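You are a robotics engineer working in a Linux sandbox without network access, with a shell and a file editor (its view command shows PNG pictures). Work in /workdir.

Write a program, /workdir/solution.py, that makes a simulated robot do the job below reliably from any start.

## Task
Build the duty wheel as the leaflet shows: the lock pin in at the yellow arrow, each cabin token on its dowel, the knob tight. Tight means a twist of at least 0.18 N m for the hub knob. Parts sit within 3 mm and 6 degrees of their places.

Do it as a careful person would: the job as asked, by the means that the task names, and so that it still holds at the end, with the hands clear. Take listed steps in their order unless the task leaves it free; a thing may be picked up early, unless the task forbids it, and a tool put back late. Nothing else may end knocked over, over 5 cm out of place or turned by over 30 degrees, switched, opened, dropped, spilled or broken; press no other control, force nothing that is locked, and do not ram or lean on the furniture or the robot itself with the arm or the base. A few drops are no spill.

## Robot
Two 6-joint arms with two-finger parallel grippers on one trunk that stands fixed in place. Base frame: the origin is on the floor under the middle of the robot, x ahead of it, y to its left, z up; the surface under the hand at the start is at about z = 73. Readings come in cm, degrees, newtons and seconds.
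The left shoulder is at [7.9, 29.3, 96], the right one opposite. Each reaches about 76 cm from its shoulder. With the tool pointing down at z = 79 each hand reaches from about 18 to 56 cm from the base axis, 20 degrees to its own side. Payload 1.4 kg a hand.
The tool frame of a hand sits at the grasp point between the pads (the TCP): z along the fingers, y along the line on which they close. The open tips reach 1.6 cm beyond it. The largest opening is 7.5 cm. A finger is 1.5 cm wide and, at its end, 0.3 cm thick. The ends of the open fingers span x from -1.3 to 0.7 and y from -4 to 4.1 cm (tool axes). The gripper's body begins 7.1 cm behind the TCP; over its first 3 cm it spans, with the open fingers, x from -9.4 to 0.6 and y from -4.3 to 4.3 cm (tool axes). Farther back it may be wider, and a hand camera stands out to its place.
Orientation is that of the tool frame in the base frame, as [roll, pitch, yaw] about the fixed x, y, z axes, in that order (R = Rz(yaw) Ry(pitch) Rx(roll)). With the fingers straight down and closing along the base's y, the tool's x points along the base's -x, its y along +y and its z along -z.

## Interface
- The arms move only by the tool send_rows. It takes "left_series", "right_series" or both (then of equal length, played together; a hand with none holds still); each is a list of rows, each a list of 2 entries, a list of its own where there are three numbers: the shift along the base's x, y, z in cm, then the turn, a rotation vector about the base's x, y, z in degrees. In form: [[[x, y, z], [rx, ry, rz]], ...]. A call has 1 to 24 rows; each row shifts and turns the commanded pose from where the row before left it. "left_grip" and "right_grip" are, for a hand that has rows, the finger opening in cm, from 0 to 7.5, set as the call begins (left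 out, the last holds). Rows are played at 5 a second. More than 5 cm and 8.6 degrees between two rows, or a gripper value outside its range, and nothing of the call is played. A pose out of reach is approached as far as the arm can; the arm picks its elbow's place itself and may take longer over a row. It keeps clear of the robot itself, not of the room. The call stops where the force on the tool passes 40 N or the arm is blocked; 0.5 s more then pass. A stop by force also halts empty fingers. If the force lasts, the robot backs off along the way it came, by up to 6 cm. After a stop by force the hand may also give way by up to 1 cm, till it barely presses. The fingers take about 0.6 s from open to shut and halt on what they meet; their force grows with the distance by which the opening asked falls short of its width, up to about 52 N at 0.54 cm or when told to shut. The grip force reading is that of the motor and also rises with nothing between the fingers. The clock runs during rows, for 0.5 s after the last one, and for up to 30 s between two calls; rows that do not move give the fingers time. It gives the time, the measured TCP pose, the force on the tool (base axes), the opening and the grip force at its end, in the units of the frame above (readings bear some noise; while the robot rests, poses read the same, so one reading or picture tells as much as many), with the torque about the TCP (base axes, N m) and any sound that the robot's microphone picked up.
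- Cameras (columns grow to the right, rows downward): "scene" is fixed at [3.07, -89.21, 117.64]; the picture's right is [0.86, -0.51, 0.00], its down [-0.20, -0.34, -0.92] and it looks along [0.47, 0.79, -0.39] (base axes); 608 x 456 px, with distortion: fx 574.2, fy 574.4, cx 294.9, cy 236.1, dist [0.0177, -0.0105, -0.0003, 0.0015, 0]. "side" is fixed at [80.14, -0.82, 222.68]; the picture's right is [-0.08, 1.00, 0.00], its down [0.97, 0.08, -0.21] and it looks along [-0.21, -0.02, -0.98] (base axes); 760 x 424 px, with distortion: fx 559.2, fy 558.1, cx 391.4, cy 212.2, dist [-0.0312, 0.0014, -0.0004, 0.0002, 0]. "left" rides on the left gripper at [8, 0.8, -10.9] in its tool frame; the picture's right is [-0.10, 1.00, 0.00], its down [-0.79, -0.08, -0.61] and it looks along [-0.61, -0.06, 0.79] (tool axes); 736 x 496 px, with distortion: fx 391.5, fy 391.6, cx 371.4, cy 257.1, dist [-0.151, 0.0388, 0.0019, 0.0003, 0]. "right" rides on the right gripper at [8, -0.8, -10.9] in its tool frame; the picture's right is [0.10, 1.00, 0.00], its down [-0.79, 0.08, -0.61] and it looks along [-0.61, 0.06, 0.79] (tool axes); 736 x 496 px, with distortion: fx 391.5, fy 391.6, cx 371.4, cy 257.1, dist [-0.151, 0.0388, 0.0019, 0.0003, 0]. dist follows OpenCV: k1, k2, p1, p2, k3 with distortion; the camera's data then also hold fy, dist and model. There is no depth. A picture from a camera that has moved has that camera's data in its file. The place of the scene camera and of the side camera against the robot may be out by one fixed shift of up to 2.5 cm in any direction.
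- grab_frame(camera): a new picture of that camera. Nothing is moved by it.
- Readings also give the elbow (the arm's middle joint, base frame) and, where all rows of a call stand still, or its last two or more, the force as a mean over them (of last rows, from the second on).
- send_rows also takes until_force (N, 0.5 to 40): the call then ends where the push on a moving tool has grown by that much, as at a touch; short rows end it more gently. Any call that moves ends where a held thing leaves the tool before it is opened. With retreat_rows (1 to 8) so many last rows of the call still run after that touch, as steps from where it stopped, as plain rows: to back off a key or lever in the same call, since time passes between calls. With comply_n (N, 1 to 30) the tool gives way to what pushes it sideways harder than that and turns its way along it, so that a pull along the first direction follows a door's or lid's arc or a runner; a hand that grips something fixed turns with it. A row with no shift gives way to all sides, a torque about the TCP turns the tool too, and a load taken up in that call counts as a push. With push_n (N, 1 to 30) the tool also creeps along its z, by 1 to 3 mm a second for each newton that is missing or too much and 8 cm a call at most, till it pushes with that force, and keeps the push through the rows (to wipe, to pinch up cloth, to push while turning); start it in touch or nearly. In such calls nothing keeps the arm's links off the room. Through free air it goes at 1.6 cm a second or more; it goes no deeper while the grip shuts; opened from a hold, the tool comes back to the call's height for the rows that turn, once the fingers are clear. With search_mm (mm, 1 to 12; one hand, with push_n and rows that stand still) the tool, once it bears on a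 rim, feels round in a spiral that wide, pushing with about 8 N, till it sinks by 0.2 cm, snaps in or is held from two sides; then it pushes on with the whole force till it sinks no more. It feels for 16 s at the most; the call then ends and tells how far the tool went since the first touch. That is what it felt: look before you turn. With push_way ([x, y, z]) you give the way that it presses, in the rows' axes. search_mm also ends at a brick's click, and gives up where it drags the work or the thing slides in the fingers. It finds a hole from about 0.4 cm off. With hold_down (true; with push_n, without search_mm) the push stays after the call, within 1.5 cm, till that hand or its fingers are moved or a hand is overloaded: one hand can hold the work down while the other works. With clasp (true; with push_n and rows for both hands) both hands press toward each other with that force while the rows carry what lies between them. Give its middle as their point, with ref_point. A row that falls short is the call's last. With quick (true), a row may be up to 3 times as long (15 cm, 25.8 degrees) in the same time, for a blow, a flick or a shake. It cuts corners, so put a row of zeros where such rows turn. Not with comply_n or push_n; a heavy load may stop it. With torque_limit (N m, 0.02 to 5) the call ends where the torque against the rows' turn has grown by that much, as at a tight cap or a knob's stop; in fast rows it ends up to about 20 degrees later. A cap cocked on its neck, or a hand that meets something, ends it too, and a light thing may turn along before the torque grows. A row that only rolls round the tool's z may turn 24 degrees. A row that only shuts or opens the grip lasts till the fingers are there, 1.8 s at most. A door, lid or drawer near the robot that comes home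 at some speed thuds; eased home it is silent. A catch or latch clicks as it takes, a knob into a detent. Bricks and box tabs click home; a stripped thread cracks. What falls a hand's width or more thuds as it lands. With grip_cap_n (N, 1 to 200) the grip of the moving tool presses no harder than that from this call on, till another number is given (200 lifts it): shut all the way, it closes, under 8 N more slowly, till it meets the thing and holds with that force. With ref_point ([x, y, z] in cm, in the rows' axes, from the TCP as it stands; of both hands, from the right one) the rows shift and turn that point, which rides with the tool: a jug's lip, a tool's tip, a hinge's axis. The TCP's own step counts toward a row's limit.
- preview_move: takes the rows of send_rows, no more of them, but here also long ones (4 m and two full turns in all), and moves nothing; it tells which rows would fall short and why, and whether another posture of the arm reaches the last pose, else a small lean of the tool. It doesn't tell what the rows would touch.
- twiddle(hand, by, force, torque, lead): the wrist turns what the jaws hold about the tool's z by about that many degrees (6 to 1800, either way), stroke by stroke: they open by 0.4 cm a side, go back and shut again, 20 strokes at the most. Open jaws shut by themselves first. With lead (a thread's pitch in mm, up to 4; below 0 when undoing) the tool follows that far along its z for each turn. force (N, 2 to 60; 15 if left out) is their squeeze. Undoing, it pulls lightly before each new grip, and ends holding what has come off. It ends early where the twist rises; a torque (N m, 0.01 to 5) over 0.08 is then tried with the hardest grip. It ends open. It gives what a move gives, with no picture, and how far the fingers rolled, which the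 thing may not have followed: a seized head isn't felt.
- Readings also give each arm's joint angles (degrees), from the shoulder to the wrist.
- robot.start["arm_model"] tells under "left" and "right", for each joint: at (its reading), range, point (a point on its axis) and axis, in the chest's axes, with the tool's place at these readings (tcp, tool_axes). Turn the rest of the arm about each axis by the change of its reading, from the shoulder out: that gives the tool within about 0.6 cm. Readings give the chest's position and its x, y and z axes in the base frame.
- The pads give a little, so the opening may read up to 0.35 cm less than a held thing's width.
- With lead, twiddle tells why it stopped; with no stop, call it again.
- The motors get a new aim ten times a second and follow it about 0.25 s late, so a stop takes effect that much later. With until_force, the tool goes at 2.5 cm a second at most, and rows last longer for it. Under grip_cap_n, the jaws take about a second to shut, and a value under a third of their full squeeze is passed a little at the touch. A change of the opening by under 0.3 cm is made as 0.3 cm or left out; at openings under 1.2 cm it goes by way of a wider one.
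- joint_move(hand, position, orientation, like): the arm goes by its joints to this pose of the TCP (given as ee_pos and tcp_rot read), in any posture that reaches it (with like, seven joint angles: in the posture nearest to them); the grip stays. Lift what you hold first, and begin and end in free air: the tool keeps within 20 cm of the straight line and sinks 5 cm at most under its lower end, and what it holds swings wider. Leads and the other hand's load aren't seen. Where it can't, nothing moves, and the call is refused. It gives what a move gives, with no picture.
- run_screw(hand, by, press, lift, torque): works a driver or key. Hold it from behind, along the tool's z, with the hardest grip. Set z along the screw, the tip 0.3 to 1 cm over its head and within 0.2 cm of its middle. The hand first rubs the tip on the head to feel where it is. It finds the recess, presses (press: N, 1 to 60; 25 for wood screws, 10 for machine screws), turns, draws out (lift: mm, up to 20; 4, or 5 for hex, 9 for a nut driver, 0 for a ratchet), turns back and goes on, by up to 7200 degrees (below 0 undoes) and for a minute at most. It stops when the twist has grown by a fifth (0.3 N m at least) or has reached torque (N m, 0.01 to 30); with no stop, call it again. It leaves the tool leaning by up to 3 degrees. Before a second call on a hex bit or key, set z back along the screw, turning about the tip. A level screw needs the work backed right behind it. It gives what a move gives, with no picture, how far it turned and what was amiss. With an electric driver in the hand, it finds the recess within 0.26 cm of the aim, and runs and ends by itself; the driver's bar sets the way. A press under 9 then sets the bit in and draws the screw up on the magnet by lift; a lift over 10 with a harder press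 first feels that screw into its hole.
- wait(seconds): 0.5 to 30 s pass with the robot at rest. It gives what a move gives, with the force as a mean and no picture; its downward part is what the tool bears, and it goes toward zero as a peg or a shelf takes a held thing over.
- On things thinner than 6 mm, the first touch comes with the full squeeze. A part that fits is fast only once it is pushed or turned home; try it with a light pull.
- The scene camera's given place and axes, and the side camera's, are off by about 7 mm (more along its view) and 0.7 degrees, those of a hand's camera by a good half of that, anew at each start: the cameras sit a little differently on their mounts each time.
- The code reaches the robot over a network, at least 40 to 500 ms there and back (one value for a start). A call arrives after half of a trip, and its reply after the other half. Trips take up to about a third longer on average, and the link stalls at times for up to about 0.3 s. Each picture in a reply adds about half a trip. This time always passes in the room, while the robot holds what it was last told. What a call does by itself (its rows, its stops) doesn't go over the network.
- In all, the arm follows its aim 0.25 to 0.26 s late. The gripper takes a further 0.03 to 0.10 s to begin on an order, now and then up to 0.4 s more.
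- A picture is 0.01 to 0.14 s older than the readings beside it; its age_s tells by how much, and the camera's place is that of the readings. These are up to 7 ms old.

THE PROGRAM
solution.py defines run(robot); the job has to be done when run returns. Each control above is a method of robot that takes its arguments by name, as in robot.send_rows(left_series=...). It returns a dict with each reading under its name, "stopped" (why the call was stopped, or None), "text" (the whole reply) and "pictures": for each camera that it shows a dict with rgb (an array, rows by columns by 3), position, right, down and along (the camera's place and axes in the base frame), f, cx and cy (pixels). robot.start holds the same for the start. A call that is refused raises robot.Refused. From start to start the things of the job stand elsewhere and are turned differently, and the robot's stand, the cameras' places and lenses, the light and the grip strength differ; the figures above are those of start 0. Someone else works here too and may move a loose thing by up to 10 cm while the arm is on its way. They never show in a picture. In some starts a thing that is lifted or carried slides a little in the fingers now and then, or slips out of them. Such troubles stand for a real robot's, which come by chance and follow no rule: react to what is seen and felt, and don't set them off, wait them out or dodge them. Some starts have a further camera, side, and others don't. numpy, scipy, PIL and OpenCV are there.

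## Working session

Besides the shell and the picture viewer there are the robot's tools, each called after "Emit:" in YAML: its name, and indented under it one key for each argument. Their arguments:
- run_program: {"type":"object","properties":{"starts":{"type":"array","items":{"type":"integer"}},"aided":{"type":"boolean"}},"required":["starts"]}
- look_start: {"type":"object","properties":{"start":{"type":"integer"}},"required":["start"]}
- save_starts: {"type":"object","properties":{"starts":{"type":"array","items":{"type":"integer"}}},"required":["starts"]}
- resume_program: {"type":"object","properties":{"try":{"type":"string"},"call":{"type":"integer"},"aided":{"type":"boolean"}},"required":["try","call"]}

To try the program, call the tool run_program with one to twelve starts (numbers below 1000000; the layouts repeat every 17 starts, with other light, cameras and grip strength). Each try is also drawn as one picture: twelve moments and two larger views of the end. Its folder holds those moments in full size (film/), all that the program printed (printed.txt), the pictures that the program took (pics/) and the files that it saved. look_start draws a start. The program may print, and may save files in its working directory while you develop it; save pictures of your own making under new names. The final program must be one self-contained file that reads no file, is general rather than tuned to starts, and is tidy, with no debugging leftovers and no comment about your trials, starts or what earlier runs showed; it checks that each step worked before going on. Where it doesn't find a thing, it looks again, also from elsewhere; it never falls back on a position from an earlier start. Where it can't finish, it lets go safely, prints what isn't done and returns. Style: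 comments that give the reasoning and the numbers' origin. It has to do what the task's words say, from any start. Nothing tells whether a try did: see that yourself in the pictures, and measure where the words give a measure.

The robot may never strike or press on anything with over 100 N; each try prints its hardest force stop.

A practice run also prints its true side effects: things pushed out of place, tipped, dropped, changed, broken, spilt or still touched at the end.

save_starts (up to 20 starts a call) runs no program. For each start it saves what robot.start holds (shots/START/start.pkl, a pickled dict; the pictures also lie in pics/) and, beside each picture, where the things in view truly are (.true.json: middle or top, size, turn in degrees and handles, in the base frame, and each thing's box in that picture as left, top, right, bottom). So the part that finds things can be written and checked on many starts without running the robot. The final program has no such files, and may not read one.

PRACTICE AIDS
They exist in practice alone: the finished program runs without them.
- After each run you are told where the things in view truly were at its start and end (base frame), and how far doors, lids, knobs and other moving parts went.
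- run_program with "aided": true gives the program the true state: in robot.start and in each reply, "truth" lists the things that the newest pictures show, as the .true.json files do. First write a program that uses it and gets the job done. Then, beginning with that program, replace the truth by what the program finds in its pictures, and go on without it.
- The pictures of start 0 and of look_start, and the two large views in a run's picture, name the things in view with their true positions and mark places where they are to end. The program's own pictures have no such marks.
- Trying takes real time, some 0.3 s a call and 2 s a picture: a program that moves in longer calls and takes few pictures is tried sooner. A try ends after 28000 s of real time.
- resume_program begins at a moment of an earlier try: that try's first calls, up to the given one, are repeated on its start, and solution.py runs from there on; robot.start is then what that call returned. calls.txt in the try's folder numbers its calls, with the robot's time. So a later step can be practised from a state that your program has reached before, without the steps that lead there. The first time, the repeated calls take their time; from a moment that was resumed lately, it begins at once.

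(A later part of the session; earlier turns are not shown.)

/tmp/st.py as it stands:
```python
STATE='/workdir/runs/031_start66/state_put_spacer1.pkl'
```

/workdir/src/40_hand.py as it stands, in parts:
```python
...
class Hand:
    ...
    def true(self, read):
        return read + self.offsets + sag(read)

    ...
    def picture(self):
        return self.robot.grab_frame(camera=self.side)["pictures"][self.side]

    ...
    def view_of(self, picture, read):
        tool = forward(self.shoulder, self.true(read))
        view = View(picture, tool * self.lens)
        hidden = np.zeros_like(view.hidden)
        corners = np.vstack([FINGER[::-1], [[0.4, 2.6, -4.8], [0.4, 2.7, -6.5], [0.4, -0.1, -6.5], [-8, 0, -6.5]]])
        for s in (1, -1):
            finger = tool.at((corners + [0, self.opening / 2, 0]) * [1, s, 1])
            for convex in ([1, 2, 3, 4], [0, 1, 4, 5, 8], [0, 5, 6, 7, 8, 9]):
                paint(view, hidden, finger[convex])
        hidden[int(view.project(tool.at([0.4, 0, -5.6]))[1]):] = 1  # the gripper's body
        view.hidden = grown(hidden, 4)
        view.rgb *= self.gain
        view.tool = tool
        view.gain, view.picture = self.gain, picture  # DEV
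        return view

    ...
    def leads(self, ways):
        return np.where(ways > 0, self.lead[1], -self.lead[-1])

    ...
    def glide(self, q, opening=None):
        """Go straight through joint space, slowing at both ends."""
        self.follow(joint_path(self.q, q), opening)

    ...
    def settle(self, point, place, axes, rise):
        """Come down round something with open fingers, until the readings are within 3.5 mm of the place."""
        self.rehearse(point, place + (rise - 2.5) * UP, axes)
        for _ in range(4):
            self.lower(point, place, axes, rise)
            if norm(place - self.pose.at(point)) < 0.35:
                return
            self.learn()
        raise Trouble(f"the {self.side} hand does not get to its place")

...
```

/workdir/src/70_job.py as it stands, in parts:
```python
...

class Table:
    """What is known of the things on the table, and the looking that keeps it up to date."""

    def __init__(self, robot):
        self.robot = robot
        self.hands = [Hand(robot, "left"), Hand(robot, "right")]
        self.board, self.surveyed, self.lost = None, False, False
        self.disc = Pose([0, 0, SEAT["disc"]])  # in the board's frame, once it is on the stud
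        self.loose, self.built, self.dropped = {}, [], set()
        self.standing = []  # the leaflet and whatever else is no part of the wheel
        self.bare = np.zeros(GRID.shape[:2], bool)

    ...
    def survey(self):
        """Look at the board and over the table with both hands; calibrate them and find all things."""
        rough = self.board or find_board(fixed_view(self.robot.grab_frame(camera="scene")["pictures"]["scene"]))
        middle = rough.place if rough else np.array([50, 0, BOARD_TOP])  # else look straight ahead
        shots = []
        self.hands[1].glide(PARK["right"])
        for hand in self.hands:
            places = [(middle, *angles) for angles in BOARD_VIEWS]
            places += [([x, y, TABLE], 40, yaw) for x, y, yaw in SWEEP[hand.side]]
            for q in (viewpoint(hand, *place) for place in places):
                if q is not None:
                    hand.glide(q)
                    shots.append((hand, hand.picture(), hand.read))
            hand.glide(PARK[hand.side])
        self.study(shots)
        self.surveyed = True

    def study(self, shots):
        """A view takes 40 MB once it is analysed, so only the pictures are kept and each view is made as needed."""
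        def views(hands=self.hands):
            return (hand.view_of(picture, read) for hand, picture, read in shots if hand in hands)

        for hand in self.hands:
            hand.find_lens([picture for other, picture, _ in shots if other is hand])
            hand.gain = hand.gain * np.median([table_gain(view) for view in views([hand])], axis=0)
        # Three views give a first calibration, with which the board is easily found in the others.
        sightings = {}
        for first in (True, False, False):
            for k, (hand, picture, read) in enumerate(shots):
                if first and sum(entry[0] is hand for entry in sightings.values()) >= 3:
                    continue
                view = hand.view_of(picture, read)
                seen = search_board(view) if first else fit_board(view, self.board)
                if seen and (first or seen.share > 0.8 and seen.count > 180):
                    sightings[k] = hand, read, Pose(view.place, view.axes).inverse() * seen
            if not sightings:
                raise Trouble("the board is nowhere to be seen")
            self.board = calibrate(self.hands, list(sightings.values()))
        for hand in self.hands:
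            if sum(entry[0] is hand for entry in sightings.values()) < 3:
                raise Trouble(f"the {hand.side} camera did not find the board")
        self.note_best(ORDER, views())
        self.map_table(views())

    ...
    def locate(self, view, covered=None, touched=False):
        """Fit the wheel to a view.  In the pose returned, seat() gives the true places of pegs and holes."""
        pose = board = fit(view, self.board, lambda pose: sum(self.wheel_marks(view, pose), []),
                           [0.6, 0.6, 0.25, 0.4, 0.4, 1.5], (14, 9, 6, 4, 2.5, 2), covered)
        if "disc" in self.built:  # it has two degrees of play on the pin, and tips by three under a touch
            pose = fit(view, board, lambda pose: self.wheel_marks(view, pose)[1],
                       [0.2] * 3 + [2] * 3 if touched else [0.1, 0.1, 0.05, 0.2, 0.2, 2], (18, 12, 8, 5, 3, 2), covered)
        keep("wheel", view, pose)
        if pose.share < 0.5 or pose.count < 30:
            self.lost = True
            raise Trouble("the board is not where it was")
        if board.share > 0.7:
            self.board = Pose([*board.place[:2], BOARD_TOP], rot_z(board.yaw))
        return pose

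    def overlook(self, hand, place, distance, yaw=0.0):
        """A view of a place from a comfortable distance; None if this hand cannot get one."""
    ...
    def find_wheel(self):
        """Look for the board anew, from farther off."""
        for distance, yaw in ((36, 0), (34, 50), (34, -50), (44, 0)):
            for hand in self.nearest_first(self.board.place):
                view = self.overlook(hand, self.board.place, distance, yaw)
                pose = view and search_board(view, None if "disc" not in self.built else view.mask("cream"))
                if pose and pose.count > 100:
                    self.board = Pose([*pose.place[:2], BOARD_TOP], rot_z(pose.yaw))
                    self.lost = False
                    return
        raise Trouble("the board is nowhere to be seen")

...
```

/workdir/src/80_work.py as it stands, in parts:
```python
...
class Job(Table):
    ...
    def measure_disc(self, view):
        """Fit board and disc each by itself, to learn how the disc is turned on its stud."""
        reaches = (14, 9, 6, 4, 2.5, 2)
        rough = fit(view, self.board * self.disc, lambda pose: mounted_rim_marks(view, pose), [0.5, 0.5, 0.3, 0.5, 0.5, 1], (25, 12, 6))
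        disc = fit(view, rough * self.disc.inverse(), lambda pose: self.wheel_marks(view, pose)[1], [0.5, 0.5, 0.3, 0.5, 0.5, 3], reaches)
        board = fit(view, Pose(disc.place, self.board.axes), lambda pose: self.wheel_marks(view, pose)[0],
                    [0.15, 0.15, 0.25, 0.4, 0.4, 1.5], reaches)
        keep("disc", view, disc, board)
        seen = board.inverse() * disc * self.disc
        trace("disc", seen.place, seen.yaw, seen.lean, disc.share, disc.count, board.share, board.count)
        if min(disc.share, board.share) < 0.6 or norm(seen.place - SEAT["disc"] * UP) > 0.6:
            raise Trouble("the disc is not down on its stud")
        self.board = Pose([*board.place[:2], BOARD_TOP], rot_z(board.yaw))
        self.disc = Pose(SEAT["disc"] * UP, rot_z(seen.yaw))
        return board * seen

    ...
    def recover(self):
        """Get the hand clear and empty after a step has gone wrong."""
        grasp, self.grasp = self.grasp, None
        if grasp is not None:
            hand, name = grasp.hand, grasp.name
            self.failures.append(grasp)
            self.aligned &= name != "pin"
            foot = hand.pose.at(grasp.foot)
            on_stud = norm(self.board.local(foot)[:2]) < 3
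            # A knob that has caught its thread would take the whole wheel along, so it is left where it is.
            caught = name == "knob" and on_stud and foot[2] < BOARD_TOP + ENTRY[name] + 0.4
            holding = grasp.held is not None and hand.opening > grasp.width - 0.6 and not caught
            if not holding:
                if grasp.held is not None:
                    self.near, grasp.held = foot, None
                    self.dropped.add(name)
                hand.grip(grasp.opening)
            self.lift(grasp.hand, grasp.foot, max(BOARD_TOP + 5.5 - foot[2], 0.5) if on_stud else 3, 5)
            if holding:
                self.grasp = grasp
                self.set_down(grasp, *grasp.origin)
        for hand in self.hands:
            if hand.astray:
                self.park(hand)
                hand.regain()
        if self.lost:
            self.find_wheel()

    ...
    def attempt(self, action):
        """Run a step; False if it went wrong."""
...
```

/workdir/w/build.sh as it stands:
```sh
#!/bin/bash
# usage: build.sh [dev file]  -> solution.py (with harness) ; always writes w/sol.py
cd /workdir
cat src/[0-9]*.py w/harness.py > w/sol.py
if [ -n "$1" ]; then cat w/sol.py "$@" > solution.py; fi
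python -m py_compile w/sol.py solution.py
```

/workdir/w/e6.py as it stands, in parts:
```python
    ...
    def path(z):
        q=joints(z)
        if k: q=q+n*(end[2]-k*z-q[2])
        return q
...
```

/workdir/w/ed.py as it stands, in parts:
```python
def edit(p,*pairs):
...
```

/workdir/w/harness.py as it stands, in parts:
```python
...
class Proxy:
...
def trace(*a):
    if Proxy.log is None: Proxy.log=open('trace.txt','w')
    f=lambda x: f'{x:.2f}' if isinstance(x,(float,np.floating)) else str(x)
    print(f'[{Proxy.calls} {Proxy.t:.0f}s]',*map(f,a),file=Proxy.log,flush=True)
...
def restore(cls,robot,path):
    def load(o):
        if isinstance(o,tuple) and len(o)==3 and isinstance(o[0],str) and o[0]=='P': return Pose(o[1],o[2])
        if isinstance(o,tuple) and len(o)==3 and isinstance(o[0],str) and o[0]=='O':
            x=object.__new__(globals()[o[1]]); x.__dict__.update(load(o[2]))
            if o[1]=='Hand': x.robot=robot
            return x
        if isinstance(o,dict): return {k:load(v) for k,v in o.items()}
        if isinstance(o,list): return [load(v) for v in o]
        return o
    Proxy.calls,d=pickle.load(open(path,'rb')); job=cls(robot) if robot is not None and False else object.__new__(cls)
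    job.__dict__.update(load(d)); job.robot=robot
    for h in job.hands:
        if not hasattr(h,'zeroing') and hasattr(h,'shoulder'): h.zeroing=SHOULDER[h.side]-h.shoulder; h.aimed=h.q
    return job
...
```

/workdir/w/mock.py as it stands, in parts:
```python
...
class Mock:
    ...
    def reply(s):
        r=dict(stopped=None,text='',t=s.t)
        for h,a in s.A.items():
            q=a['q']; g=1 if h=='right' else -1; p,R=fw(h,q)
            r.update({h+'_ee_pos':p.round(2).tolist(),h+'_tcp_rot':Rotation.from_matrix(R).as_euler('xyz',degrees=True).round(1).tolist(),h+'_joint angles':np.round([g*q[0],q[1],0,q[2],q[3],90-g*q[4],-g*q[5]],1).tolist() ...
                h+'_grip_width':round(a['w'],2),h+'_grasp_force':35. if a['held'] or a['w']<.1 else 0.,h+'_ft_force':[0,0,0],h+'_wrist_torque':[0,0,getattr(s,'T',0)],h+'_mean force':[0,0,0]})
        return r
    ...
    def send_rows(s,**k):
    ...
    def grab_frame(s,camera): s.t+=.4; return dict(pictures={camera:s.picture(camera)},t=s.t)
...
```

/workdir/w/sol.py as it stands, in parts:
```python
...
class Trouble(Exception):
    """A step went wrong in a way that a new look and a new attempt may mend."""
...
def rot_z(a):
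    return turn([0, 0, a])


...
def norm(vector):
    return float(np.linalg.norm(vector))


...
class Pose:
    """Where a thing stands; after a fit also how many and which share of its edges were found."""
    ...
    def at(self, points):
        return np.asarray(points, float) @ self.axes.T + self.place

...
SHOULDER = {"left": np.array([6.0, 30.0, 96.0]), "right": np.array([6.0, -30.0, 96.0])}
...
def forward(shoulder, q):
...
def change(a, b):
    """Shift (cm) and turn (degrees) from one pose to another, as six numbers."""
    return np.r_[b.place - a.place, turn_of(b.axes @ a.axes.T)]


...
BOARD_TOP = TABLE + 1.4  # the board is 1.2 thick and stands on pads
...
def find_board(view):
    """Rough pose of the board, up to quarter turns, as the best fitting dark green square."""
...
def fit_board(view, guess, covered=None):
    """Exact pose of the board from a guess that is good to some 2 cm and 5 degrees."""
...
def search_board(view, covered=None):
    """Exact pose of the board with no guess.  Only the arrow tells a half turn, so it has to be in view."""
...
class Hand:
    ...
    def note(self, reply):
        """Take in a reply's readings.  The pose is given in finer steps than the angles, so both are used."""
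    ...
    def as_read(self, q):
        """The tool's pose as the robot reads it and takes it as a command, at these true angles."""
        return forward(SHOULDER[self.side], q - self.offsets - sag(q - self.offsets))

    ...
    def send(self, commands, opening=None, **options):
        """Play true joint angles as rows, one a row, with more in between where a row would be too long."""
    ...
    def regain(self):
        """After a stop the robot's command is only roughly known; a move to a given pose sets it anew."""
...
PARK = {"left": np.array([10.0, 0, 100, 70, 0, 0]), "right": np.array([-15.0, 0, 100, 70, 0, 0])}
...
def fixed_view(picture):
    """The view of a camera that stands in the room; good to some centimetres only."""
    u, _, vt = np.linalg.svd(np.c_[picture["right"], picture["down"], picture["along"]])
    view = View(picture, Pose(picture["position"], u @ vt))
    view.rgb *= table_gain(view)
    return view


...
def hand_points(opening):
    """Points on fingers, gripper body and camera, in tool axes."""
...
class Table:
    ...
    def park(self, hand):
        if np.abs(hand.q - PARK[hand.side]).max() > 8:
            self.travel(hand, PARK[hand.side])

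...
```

```bash
cd /workdir && cat > /tmp/q11.py <<'E'
import sys,glob; sys.path.insert(0,'/workdir/w')
from raw import *
a=np.array([-28.42,53.5,38.47,78.94,-12.13,-53.82]); b=np.array([-29.56,33.68,88.5,31.08,-10.45,-21.4])
for s in np.linspace(0,1,9):
    P=forward(SHOULDER['left'],a+(b-a)*s).at(hand_points(7.5)); k=P[:,2].argmin(); print(P[k], 'to stud', np.linalg.norm(P-[52.8,3.7,79.4],axis=1).min())
E
python /tmp/q11.py; sed -n 8,16p runs/036_start71/calls.txt; cat runs/036_start71/printed.txt | head -3; grep -n "===== disc" -A16 runs/036_start84/trace.txt | cut -c1-170 | head -40; sed -n 29,34p runs/036_start74/trace.txt | cut -c1-200
```

```text
[45.25  6.12 90.56] to stud 11.684846265143921
[45.45  5.47 89.83] to stud 11.052328787218263
[45.53  4.87 89.08] to stud 10.394569786422839
[45.51  4.32 88.34] to stud 9.722204013297485
[45.38  3.83 87.6 ] to stud 9.051353682349879
[45.15  3.4  86.88] to stud 8.408903619666631
[44.8   3.03 86.19] to stud 7.835360059676459
[44.36  2.73 85.52] to stud 7.365119801973233
[43.81  2.49 84.9 ] to stud 7.046889963295792
8 13.9 s grab_frame
9 18.4 s send_rows
10 18.8 s grab_frame
11 24.5 s send_rows
12 24.8 s grab_frame
13 27.7 s send_rows
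14 28.0 s grab_frame
15 31.7 s send_rows
16 32.0 s grab_frame
Trouble: the board is not where it was.
Trouble: the board is nowhere to be seen.
Trouble: the board is nowhere to be seen.
25:[74 164s] ===== disc 0.65 right 0 10.60 -15.52 None
26-[79 176s] far [ 44.82 -51.19  72.91] 0.97
27-[81 180s] TROUBLE the disc is not where it was
28-[83 184s] CHECKPOINT put_disc2
29:[85 187s] ===== disc 1.15 right 15 17.86 -15.51 None
30-[90 199s] far [ 52.82 -48.62  72.96] 0.95
31-[92 203s] near [ 52.91 -48.35  72.93] 0.93 miss [ 0.23  0.22 -0.11] J3 65
32-[94 207s] near [ 52.9  -48.35  72.93] 0.91 miss [-0.01  0.16 -0.24] J3 65
33-[96 211s] near [ 52.92 -48.34  72.94] 0.91 miss [ 0.01 -0.01 -0.05] J3 66
34-[97 213s] grip 3.12 43.20
35-[100 219s]   held [-0.    0.01  0.03] up [-0.08  0.31] 0.95 304
36-[100 219s]   at [-0.02 -0.07  6.82] lean 0.53 wheel [ 37.52 -15.72  74.31] 0.15 1.00 219 F [2.4, 2.1, -1.7] J3 113
37-[102 222s]   held [0.   0.01 0.02] up [-0.1   0.31] 0.96 307
38-[102 222s]   at [-0.29 -0.09  4.31] lean 1.03 wheel [ 37.52 -15.72  74.31] 0.15 1.00 219 F [0.7, 0.1, 0.0] J3 116
39-[104 226s]   held [-0.    0.01  0.03] up [-0.1   0.31] 0.96 308
40-[104 226s]   at [-0.05  0.04  4.83] lean 0.18 wheel [ 37.52 -15.72  74.31] 0.15 1.00 219 F [0.4, 0.1, 0.2] J3 116
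41-[106 230s]   held [-0.    0.01  0.02] up [-0.1  0.3] 0.96 309
42-[106 230s]   at [-0.11 -0.07  2.62] lean 0.05 wheel [ 37.52 -15.72  74.31] 0.15 1.00 219 F [-0.7, -0.5, 0.4] J3 118
43-[108 233s]   held [-0.    0.01  0.02] up [-0.1   0.29] 0.92 294
44-[108 233s]   at [-0.05 -0.11 -0.02] lean 0.08 wheel [ 37.52 -15.72  74.31] 0.15 1.00 219 F [-0.5, 0.2, 6.9] J3 120
45-[112 238s] disc [-0.01  0.08  0.92] 64.14 0.06 0.98 263 1.00 141
[86 204s] grip 3.13 40.70
[88 209s] TROUBLE the right arm was stopped: stopped in row 8 (right hand): the held thing left the tool; the commanded pose is now the measured one
[92 218s] CHECKPOINT put_disc2
[94 221s] ===== disc 0.27 right 8 0.79 33.57 None
[99 232s] far [ 45.66 -29.69  73.71] 0.98
[101 236s] near [ 45.58 -29.43  73.45] 0.94 miss [ 0.12  0.18 -0.2 ] J3 101
```

```bash
cd /workdir && python - <<'E'
import sys; sys.path.insert(0,'w')
from ed import edit
edit('src/70_job.py',
('''        self.board, self.surveyed, self.lost = None, False, False
''','''        scene = fixed_view(robot.grab_frame(camera="scene")["pictures"]["scene"])
        self.board = find_board(scene) or Pose([50, 0, BOARD_TOP])  # if it is not seen, the hands look straight ahead
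        self.surveyed = False
        self.lost = None  # the hand whose camera has missed the board
'''),
(('''        rough = self.board or''','''        shots = []'''),''),
('''[(middle, *angles) for''','''[(self.board.place, *angles) for'''),
('''            hand.glide(PARK[hand.side])
        self.study(shots)
''','''            hand.glide(PARK[hand.side])
        # The first picture is taken once more, to show that the board has stood still all the while.
        hand, _, read = shots[0]
        hand.glide(hand.true(read))
        shots.append((hand, hand.picture(), hand.read))
        hand.glide(PARK[hand.side])
        self.study(shots)
'''),
('''        for hand in self.hands:
            if sum(entry[0] is hand for entry in sightings.values()) < 3:
''','''        ends = [hand.view_of(picture, read) for hand, picture, read in (shots[0], shots[-1])]
        first, last = (fit_board(view, self.board) for view in ends)
        trace("stood", first.share, last.share, first.count, last.count, change(first, last))
        if min(first.share, last.share) < 0.7 or norm(change(first, last) * [1, 1, 0, 0, 0, 0.3]) > 0.7:
            self.board = lying(search_board(ends[1]) or self.board)
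            raise Trouble("the board has been moved")
        for hand in self.hands:
            if sum(entry[0] is hand for entry in sightings.values()) < 3:
'''),
('''            self.lost = True
''','''            self.lost = view.hand
'''),
('''            self.board = Pose([*board.place[:2], BOARD_TOP], rot_z(board.yaw))
''','''            self.board = lying(board)
'''),
(('''        for distance, yaw in ((36, 0), (34, 50)''','''        raise Trouble("the board is nowhere to be seen")

    # ---- getting'''),'''        for hand in sorted(self.hands, key=lambda hand: hand is not self.lost):
            for distance, yaw in ((36, 0), (34, 50), (34, -50), (44, 0)):
                view = self.overlook(hand, self.board.place, distance, yaw)
                pose = view and search_board(view, self.disc if "disc" in self.built else None)
                if pose:
                    self.board, self.lost = lying(pose), None
                    return
'''),
('''class Table:''','''def lying(board):
    """A measured pose of the board, set level and at its known height."""
    return Pose([*board.place[:2], BOARD_TOP], rot_z(board.yaw))


class Table:'''))
edit('src/40_hand.py',
('''        view.tool = tool
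''','''        view.hand, view.tool = self, tool
'''),
('''            if norm(place - self.pose.at(point)) < 0.35:
''','''            trace("   settle", place - self.pose.at(point), self.goal[0], self.goal[0] - self.q, self.ways, self.leads(self.ways), self.reply[self.side + "_ft_force"])
            if norm(place - self.pose.at(point)) < 0.35:
'''))
edit('src/80_work.py',
('''        self.board = Pose([*board.place[:2], BOARD_TOP], rot_z(board.yaw))
''','''        self.board = lying(board)
'''))
edit('w/harness.py',('''    job.__dict__.update(load(d)); job.robot=robot
''','''    job.__dict__.update(load(d)); job.robot=robot; job.lost=job.lost or None
'''))
E
cat > w/e22.py <<'E'


@guarded
def run(robot):
    job=restore(Job,robot,STATE)
    job.attempt(job.screw_knob)
E
echo "STATE='/workdir/runs/036_start74/state_tighten_knob1.pkl'" > /tmp/st.py; bash w/build.sh w/e22.py /tmp/st.py
```

```text
(no output)
```

Emit:
resume_program:
  try: "036_start74"
  call: 344

```text
start 74: the program ran to its end; ended at 789 s after 8 calls; force stops 0; side effects: none; picture: runs/037_start74/film.png
truly, at the start (base frame, cm): duty board middle [45.9, -4.9, 76.2], turned -3.0 degrees; spacer ring middle [40.3, 17.3, 73.4], turned -38.0 degrees; brass collar middle [66.6, 11.1, 73.4], turned -92.0 degrees; dowel disc middle [38.2, -39.1, 74.2], turned -50.0 degrees; lock pin middle [65.2, -16.8, 75.7], turned 39.0 degrees; blue cabin token middle [24.9, 17.4, 73.7], turned 168.0 degrees; yellow cabin token middle [49.6, 17.0, 73.7], turned 3.0 degrees; red cabin token middle [29.4, 29.0, 73.7], turned -71.0 degrees; green cabin token middle [32.6, 17.4, 73.7], turned 105.0 degrees; purple cabin token middle [50.2, 32.0, 73.7], turned 31.0 degrees;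 orange cabin token middle [56.9, 20.5, 73.7], turned -93.0 degrees; hub knob middle [57.9, 35.2, 74.1], turned -97.0 degrees; pin holder middle [62.5, -28.0, 74.6], turned -90.0 degrees
truly, at the end (base frame, cm): duty board middle [45.8, -4.9, 76.2], turned -3.0 degrees; spacer ring middle [45.8, -4.8, 74.9], turned -58.0 degrees; brass collar middle [45.9, -4.9, 78.1], turned -118.0 degrees; dowel disc middle [45.9, -4.9, 76.5], turned -3.0 degrees; lock pin middle [46.3, 3.6, 76.2], turned 67.0 degrees; blue cabin token middle [49.5, 0.6, 76.8], turned -150.0 degrees; yellow cabin token middle [52.4, -5.3, 76.8], turned -18.0 degrees; red cabin token middle [48.8, -10.7, 76.9], turned -116.0 degrees; green cabin token middle [42.3, -10.3, 76.9], turned 69.0 degrees; purple cabin token middle [39.3, -4.4, 76.8], turned -24.0 degrees; orange cabin token middle [42.9, 1.1, 76.8], turned -82.0 degrees; hub knob middle [45.8, -4.9, 80.3], turned -151.0 degrees; pin holder middle [62.5, -28.0, 74.6], turned -90.0 degrees; leaflet middle [83.2, -0.6, 86.3], turned -90.0 degrees
Trouble: the right hand does not get to its place.
```

```bash
cd /workdir && cut -c1-300 runs/037_start74/trace.txt; grep -n "" runs/036_start74/trace.txt | sed -n '/CHECKPOINT put_green2/,/CHECKPOINT put_purple1/p' | grep -v held | cut -c1-170; python - <<'E'
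import sys; sys.path.insert(0,'/workdir/w')
from raw import *
job=restore(Job,None,'/workdir/runs/036_start74/state_tighten_knob1.pkl')
for h in job.hands: print(h.side,h.offsets,h.zeroing,h.lead)
E
```

```text
[344 0s] screw right 8 -66.99 133.01
[347 769s] done knob [-0.04 -0.04  0.04] 4.84 0.79 0.80
[349 777s]    settle [-0.24 -0.05  0.29] [36.02 48.14 71.96 59.48  7.99 86.96] [ 0.05  0.33 -1.31  1.97  0.17  0.15] [ 1.  1.  1. -1.  1.  1.] [ 0.33  1.52 -0.35 -0.    1.68 -0.05] [0.8, -0.2, 1.2]
[350 781s]    settle [-0.14 -0.05  0.58] [36.02 48.14 71.96 59.48  7.99 86.96] [ 0.02 -0.02 -1.34  2.03  0.08 -0.01] [ 1.  1.  1. -1.  1.  1.] [ 0.38  1.82 -0.35 -0.    1.84  0.08] [0.5, 0.4, 1.3]
[351 785s]    settle [-0.11 -0.17  0.51] [36.02 48.14 71.96 59.48  7.99 86.96] [ 0.    0.   -1.21  1.95 -0.23 -0.03] [ 1.  1.  1. -1.  1.  1.] [ 0.39  1.8  -0.35 -0.    1.91  0.07] [-0.3, 0.1, 0.8]
[352 789s]    settle [-0.11 -0.    0.54] [36.02 48.14 71.96 59.48  7.99 86.96] [ 0.05 -0.19 -0.95  1.52  0.07  0.  ] [ 1.  1.  1. -1.  1.  1.] [ 0.4   1.8  -0.35 -0.    1.7   0.05] [0.4, 0.4, 1.0]
[352 789s] TROUBLE the right hand does not get to its place
117:[219 488s] CHECKPOINT put_green2
118:[221 492s] done green [-0. -0. -0.] 1.70 0.00 0.00
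119:[223 496s] done green [ 0. -0. -0.] 1.70 0.00 0.00
120:[226 505s] done green [-0.  0. -0.] 1.70 0.00 0.00
121:[228 509s] done green [0. 0. 0.] 1.70 0.00 0.00
122:[230 513s] ===== green 1.02 right 20 60.23 29.38 None
123:[233 523s] far [33.68 17.07 73.05] 1.00
124:[235 527s] near [33.57 17.22 73.04] 1.00 miss [-0.09  0.43  0.39] J3 59
125:[237 532s] near [33.59 17.22 73.03] 1.00 miss [0.29 0.11 0.27] J3 60
126:[239 536s] near [33.58 17.2  73.04] 0.99 miss [-0.09 -0.18  0.2 ] J3 60
127:[241 540s] near [33.61 17.23 73.05] 0.99 miss [0.16 0.05 0.28] J3 60
128:[243 544s] near [33.58 17.21 73.04] 1.00 miss [-0.17  0.    0.04] J3 59
129:[244 547s] grip 4.05 40.90
131:[247 554s]   at [-0.11  0.2   3.64] lean 1.49 wheel [45.88 -4.9  74.15] 0.36 0.96 265 F [1.0, -0.5, 0.8] J3 107
133:[249 558s]   at [-0.11 -0.26  1.1 ] lean 0.39 wheel [45.78 -4.65 74.13] 0.36 0.97 250 F [0.7, 0.1, 1.3] J3 111
135:[251 563s]   at [-0.05 -0.06  1.2 ] lean 0.43 wheel [45.77 -4.65 74.13] 0.29 0.96 246 F [1.0, -0.5, 1.6] J3 110
137:[253 567s]   at [-0.2  -0.03  1.35] lean 0.71 wheel [45.79 -4.64 74.12] 0.30 0.97 251 F [-0.4, 0.1, 0.6] J3 110
139:[255 572s]   at [-0.08 -0.01  1.29] lean 0.41 wheel [45.8  -4.65 74.14] 0.31 0.97 249 F [0.2, -0.8, 1.3] J3 110
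141:[257 576s]   at [-0.07 -0.03  0.05] lean 2.04 wheel [45.83 -4.6  74.15] 1.88 0.97 268 F [-0.1, -0.9, 4.0] J3 111
142:[261 582s] done green [0. 0. 0.] 1.70 1.00 1.00
143:[261 582s] CHECKPOINT put_purple1
left [ 0.34 -0.73  0.02  2.04 -0.99 -0.04] [-0.83 -0.15  0.51] {1: array([0.35, 1.49, 1.21, 1.3 , 1.04, 0.83]), -1: array([0.35, 2.  , 1.05, 1.81, 1.  , 0.85])}
right [ 0.75 -0.82  0.07  3.79 -2.47 -3.53] [-1.54 -0.    0.55] {1: array([ 0.15,  0.  ,  1.84,  1.3 ,  1.72, -0.12]), -1: array([0.35, 2.  , 1.05, 1.37, 1.  , 0.85])}
```

```bash
cd /workdir && cat > w/e23.py <<'E'


@guarded
def run(robot):
    job=restore(Job,robot,'/workdir/runs/031_start59/state_put_spacer1.pkl')
    h=job.hands[1]
    def probe(tag):
        base=np.array([10.,30,85,55,0,0]); got=[]
        for s in (1,-1):
            h.glide(base-s*4); h.send([base-s*x for x in (4,3,2,1,0.5,0,0,0)]); got.append(h.q-base)
        trace(tag,'mid',(got[0]+got[1])/2,'half',(got[1]-got[0])/2,'tcp',change(forward(0,base),forward(0,base+(got[0]+got[1])/2)))
    probe('before'); probe('before')
    r=robot.preview_move(right_series=[[[0,0,0],[0,0,0]]]); trace(r['text'],list(r), h.command.place)
    job.park(h); trace(h.reply['text'],h.command.place)
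    h.regain(); trace(h.reply['text'],h.command.place,h.as_read(h.q).place, change(h.command,h.as_read(h.q)))
    r=robot.preview_move(right_series=[[[0,0,0],[0,0,0]]]); trace(r['text'])
    q0=h.q; h.note(robot.send_rows(right_series=[[[0,0,0],[0,0,0]]]*4)); trace('still',h.q-q0)
    probe('after'); 
    job.park(h); h.regain(); probe('after2')
    r=robot.preview_move(right_series=[[[60,0,0],[0,0,0]]]); trace(r['text'], h.command.place)
E
bash w/build.sh w/e23.py
```

```text
(no output)
```

Emit:
resume_program:
  try: "031_start59"
  call: 50

```text
start 59: the program ran to its end; ended at 125 s after 24 calls; force stops 0; side effects: none; picture: runs/038_start59/film.png
truly, at the start (base frame, cm): duty board middle [50.6, -2.5, 76.2], turned -91.0 degrees; spacer ring middle [55.6, 21.0, 73.4], turned 154.0 degrees; brass collar middle [69.1, 25.1, 73.4], turned 99.0 degrees; dowel disc middle [43.7, -38.1, 74.2], turned 153.0 degrees; lock pin middle [71.2, -25.6, 75.7], turned -64.0 degrees; blue cabin token middle [22.8, 28.7, 73.7], turned -33.0 degrees; yellow cabin token middle [47.2, 19.7, 73.7], turned -165.0 degrees; red cabin token middle [29.2, 36.0, 73.7], turned 94.0 degrees; green cabin token middle [26.1, 18.5, 73.7], turned -152.0 degrees; purple cabin token middle [40.4, 42.2, 73.7], turned 169.0 degrees; orange cabin token middle [48.1, 31.0, 73.7], turned 156.0 degrees; hub knob middle [59.4, 33.4, 74.1], turned -12.0 degrees; pin holder middle [62.5, -23.0, 74.6], turned -90.0 degrees
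truly, at the end (base frame, cm): duty board middle [50.6, -2.5, 76.2], turned -91.0 degrees; spacer ring middle [55.6, 21.0, 73.4], turned 154.0 degrees; brass collar middle [69.1, 25.1, 73.4], turned 99.0 degrees; dowel disc middle [43.7, -38.1, 74.2], turned 153.0 degrees; lock pin middle [71.2, -25.6, 75.7], turned -64.0 degrees; blue cabin token middle [22.8, 28.7, 73.7], turned -33.0 degrees; yellow cabin token middle [47.2, 19.7, 73.7], turned -165.0 degrees; red cabin token middle [29.2, 36.0, 73.7], turned 94.0 degrees; green cabin token middle [26.1, 18.5, 73.7], turned -152.0 degrees; purple cabin token middle [40.4, 42.2, 73.7], turned 169.0 degrees; orange cabin token middle [48.1, 31.0, 73.7], turned 156.0 degrees; hub knob middle [59.4, 33.4, 74.1], turned -12.0 degrees; pin holder middle [62.5, -23.0, 74.6], turned -90.0 degrees; leaflet middle [80.4, -0.1, 86.3], turned -92.0 degrees
```

```bash
cd /workdir && cat runs/038_start59/trace.txt | cut -c1-600 && cat w/e23.py && wc -l src/*
```

```text
[54 90s] before mid [-0.07  0.34  0.    0.04  0.05 -0.18] half [0.48 1.66 1.04 1.08 0.91 0.8 ] tcp [-0.05 -0.03 -0.23  0.01  0.39 -0.24]
[58 98s] before mid [-0.05  0.11  0.12 -0.25  0.06 -0.07] half [0.54 1.54 0.9  0.93 0.91 0.79] tcp [ 0.03 -0.01 -0.13  0.07 -0.   -0.1 ]
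[59 98s] every row is in reach ['stopped', 'text', 'every row is in reach', 'pictures'] [ 47.26 -22.89  88.86]
[60 101s] t: 101.0
left_ee_pos: [32.59, 34.61, 99.76]
left_tcp_rot: [179.8, 11.1, -169.9]
left_ft_force: [2.2, 0.4, 0.6]
left_wrist_torque: [-0.05, 0.04, -0.02]
left_grip_width: 7.49
left_grasp_force: 0.1
left_joint angles: [-9.8, -1.0, 0.0, 100.7, 69.3, 90.2, 0.3]
left_elbow: [7.49, 30.3, 122.39]
right_ee_pos: [34.24, -37.44, 99.17]
right_tcp_rot: [178.7, 15.0, 164.4]
right_ft_force: [3.2, -1.1, 0.7]
right_wrist_torque: [0.02, -0.06, 0.04]
right_grip_width: 7.49
right_grasp_force: 0.0
right_joint angles: [-15.5, 0.1, 0.0, 101.1, 63.8, 88.7, 0.1]
right_elbow: [8.02, -30.52, 122.4]
right joints allow a turn about the tool's z of: [120.0, -120.0]
chest position: [-0.0, 0.0, 95.99]
chest axes: [[1.0, 0.0, 0.0], [0.0, 1.0, 0.0], [0.0, 0.0, 1.0]] [ 33.2  -37.69  99.37]
[61 102s] t: 101.8
left_ee_pos: [32.58, 34.61, 99.76]
left_tcp_rot: [179.8, 11.1, -169.9]
left_ft_force: [1.9, 0.1, 0.1]
left_wrist_torque: [-0.04, 0.03, -0.01]
left_grip_width: 7.49
left_grasp_force: 0.0
left_joint angles: [-9.8, -1.1, 0.0, 100.7, 69.3, 90.2, 0.3]
left_elbow: [7.49, 30.3, 122.39]
right_ee_pos: [34.29, -37.38, 99.15]
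right_tcp_rot: [178.5, 15.0, 164.5]
right_ft_force: [0.6, -0.3, -0.2]
right_wrist_torque: [0.0, -0.02, 0.02]
right_grip_width: 7.49
right_grasp_force: 0.0
right_joint angles: [-15.4, 0.1, 0.0, 101.2, 63.7, 88.5, 0.1]
right_elbow: [8.02, -30.52, 122.4]
chest position: [-0.0, 0.0, 95.99]
chest axes: [[1.0, 0.0, 0.0], [0.0, 1.0, 0.0], [0.0, 0.0, 1.0]] [ 34.24 -37.44  99.36] [ 34.28 -37.37  99.15] [ 0.04  0.07 -0.21  0.28  0.32  0.13]
[62 102s] every row is in reach
[63 103s] still [ 0.01  0.01 -0.01 -0.01  0.   -0.01]
[67 112s] after mid [-0.11  0.24  0.14  0.01  0.11 -0.01] half [0.57 1.72 1.11 1.05 0.94 0.75] tcp [-0.09 -0.06 -0.22  0.04  0.4  -0.1 ]
[73 124s] after2 mid [ 0.01  0.2   0.32 -0.12  0.06 -0.05] half [0.44 1.76 0.69 1.24 0.99 1.04] tcp [-0.14  0.   -0.27 -0.    0.4  -0.03]
[74 124s] right hand would fall short: row 1 (row 1: the arm can't take that pose from this posture; short by 49.4 cm and 0.0 degrees; no clear posture reaches the last pose from here) [ 47.26 -22.88  88.86]


@guarded
def run(robot):
    job=restore(Job,robot,'/workdir/runs/031_start59/state_put_spacer1.pkl')
    h=job.hands[1]
    def probe(tag):
        base=np.array([10.,30,85,55,0,0]); got=[]
        for s in (1,-1):
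            h.glide(base-s*4); h.send([base-s*x for x in (4,3,2,1,0.5,0,0,0)]); got.append(h.q-base)
        trace(tag,'mid',(got[0]+got[1])/2,'half',(got[1]-got[0])/2,'tcp',change(forward(0,base),forward(0,base+(got[0]+got[1])/2)))
    probe('before'); probe('before')
    r=robot.preview_move(right_series=[[[0,0,0],[0,0,0]]]); trace(r['text'],list(r), h.command.place)
    job.park(h); trace(h.reply['text'],h.command.place)
    h.regain(); trace(h.reply['text'],h.command.place,h.as_read(h.q).place, change(h.command,h.as_read(h.q)))
    r=robot.preview_move(right_series=[[[0,0,0],[0,0,0]]]); trace(r['text'])
    q0=h.q; h.note(robot.send_rows(right_series=[[[0,0,0],[0,0,0]]]*4)); trace('still',h.q-q0)
    probe('after'); 
    job.park(h); h.regain(); probe('after2')
    r=robot.preview_move(right_series=[[[60,0,0],[0,0,0]]]); trace(r['text'], h.command.place)
   155 src/10_base.py
   253 src/20_view.py
   205 src/30_things.py
   306 src/40_hand.py
    64 src/50_calibrate.py
   112 src/60_plan.py
   291 src/70_job.py
   591 src/80_work.py
  1977 total
```

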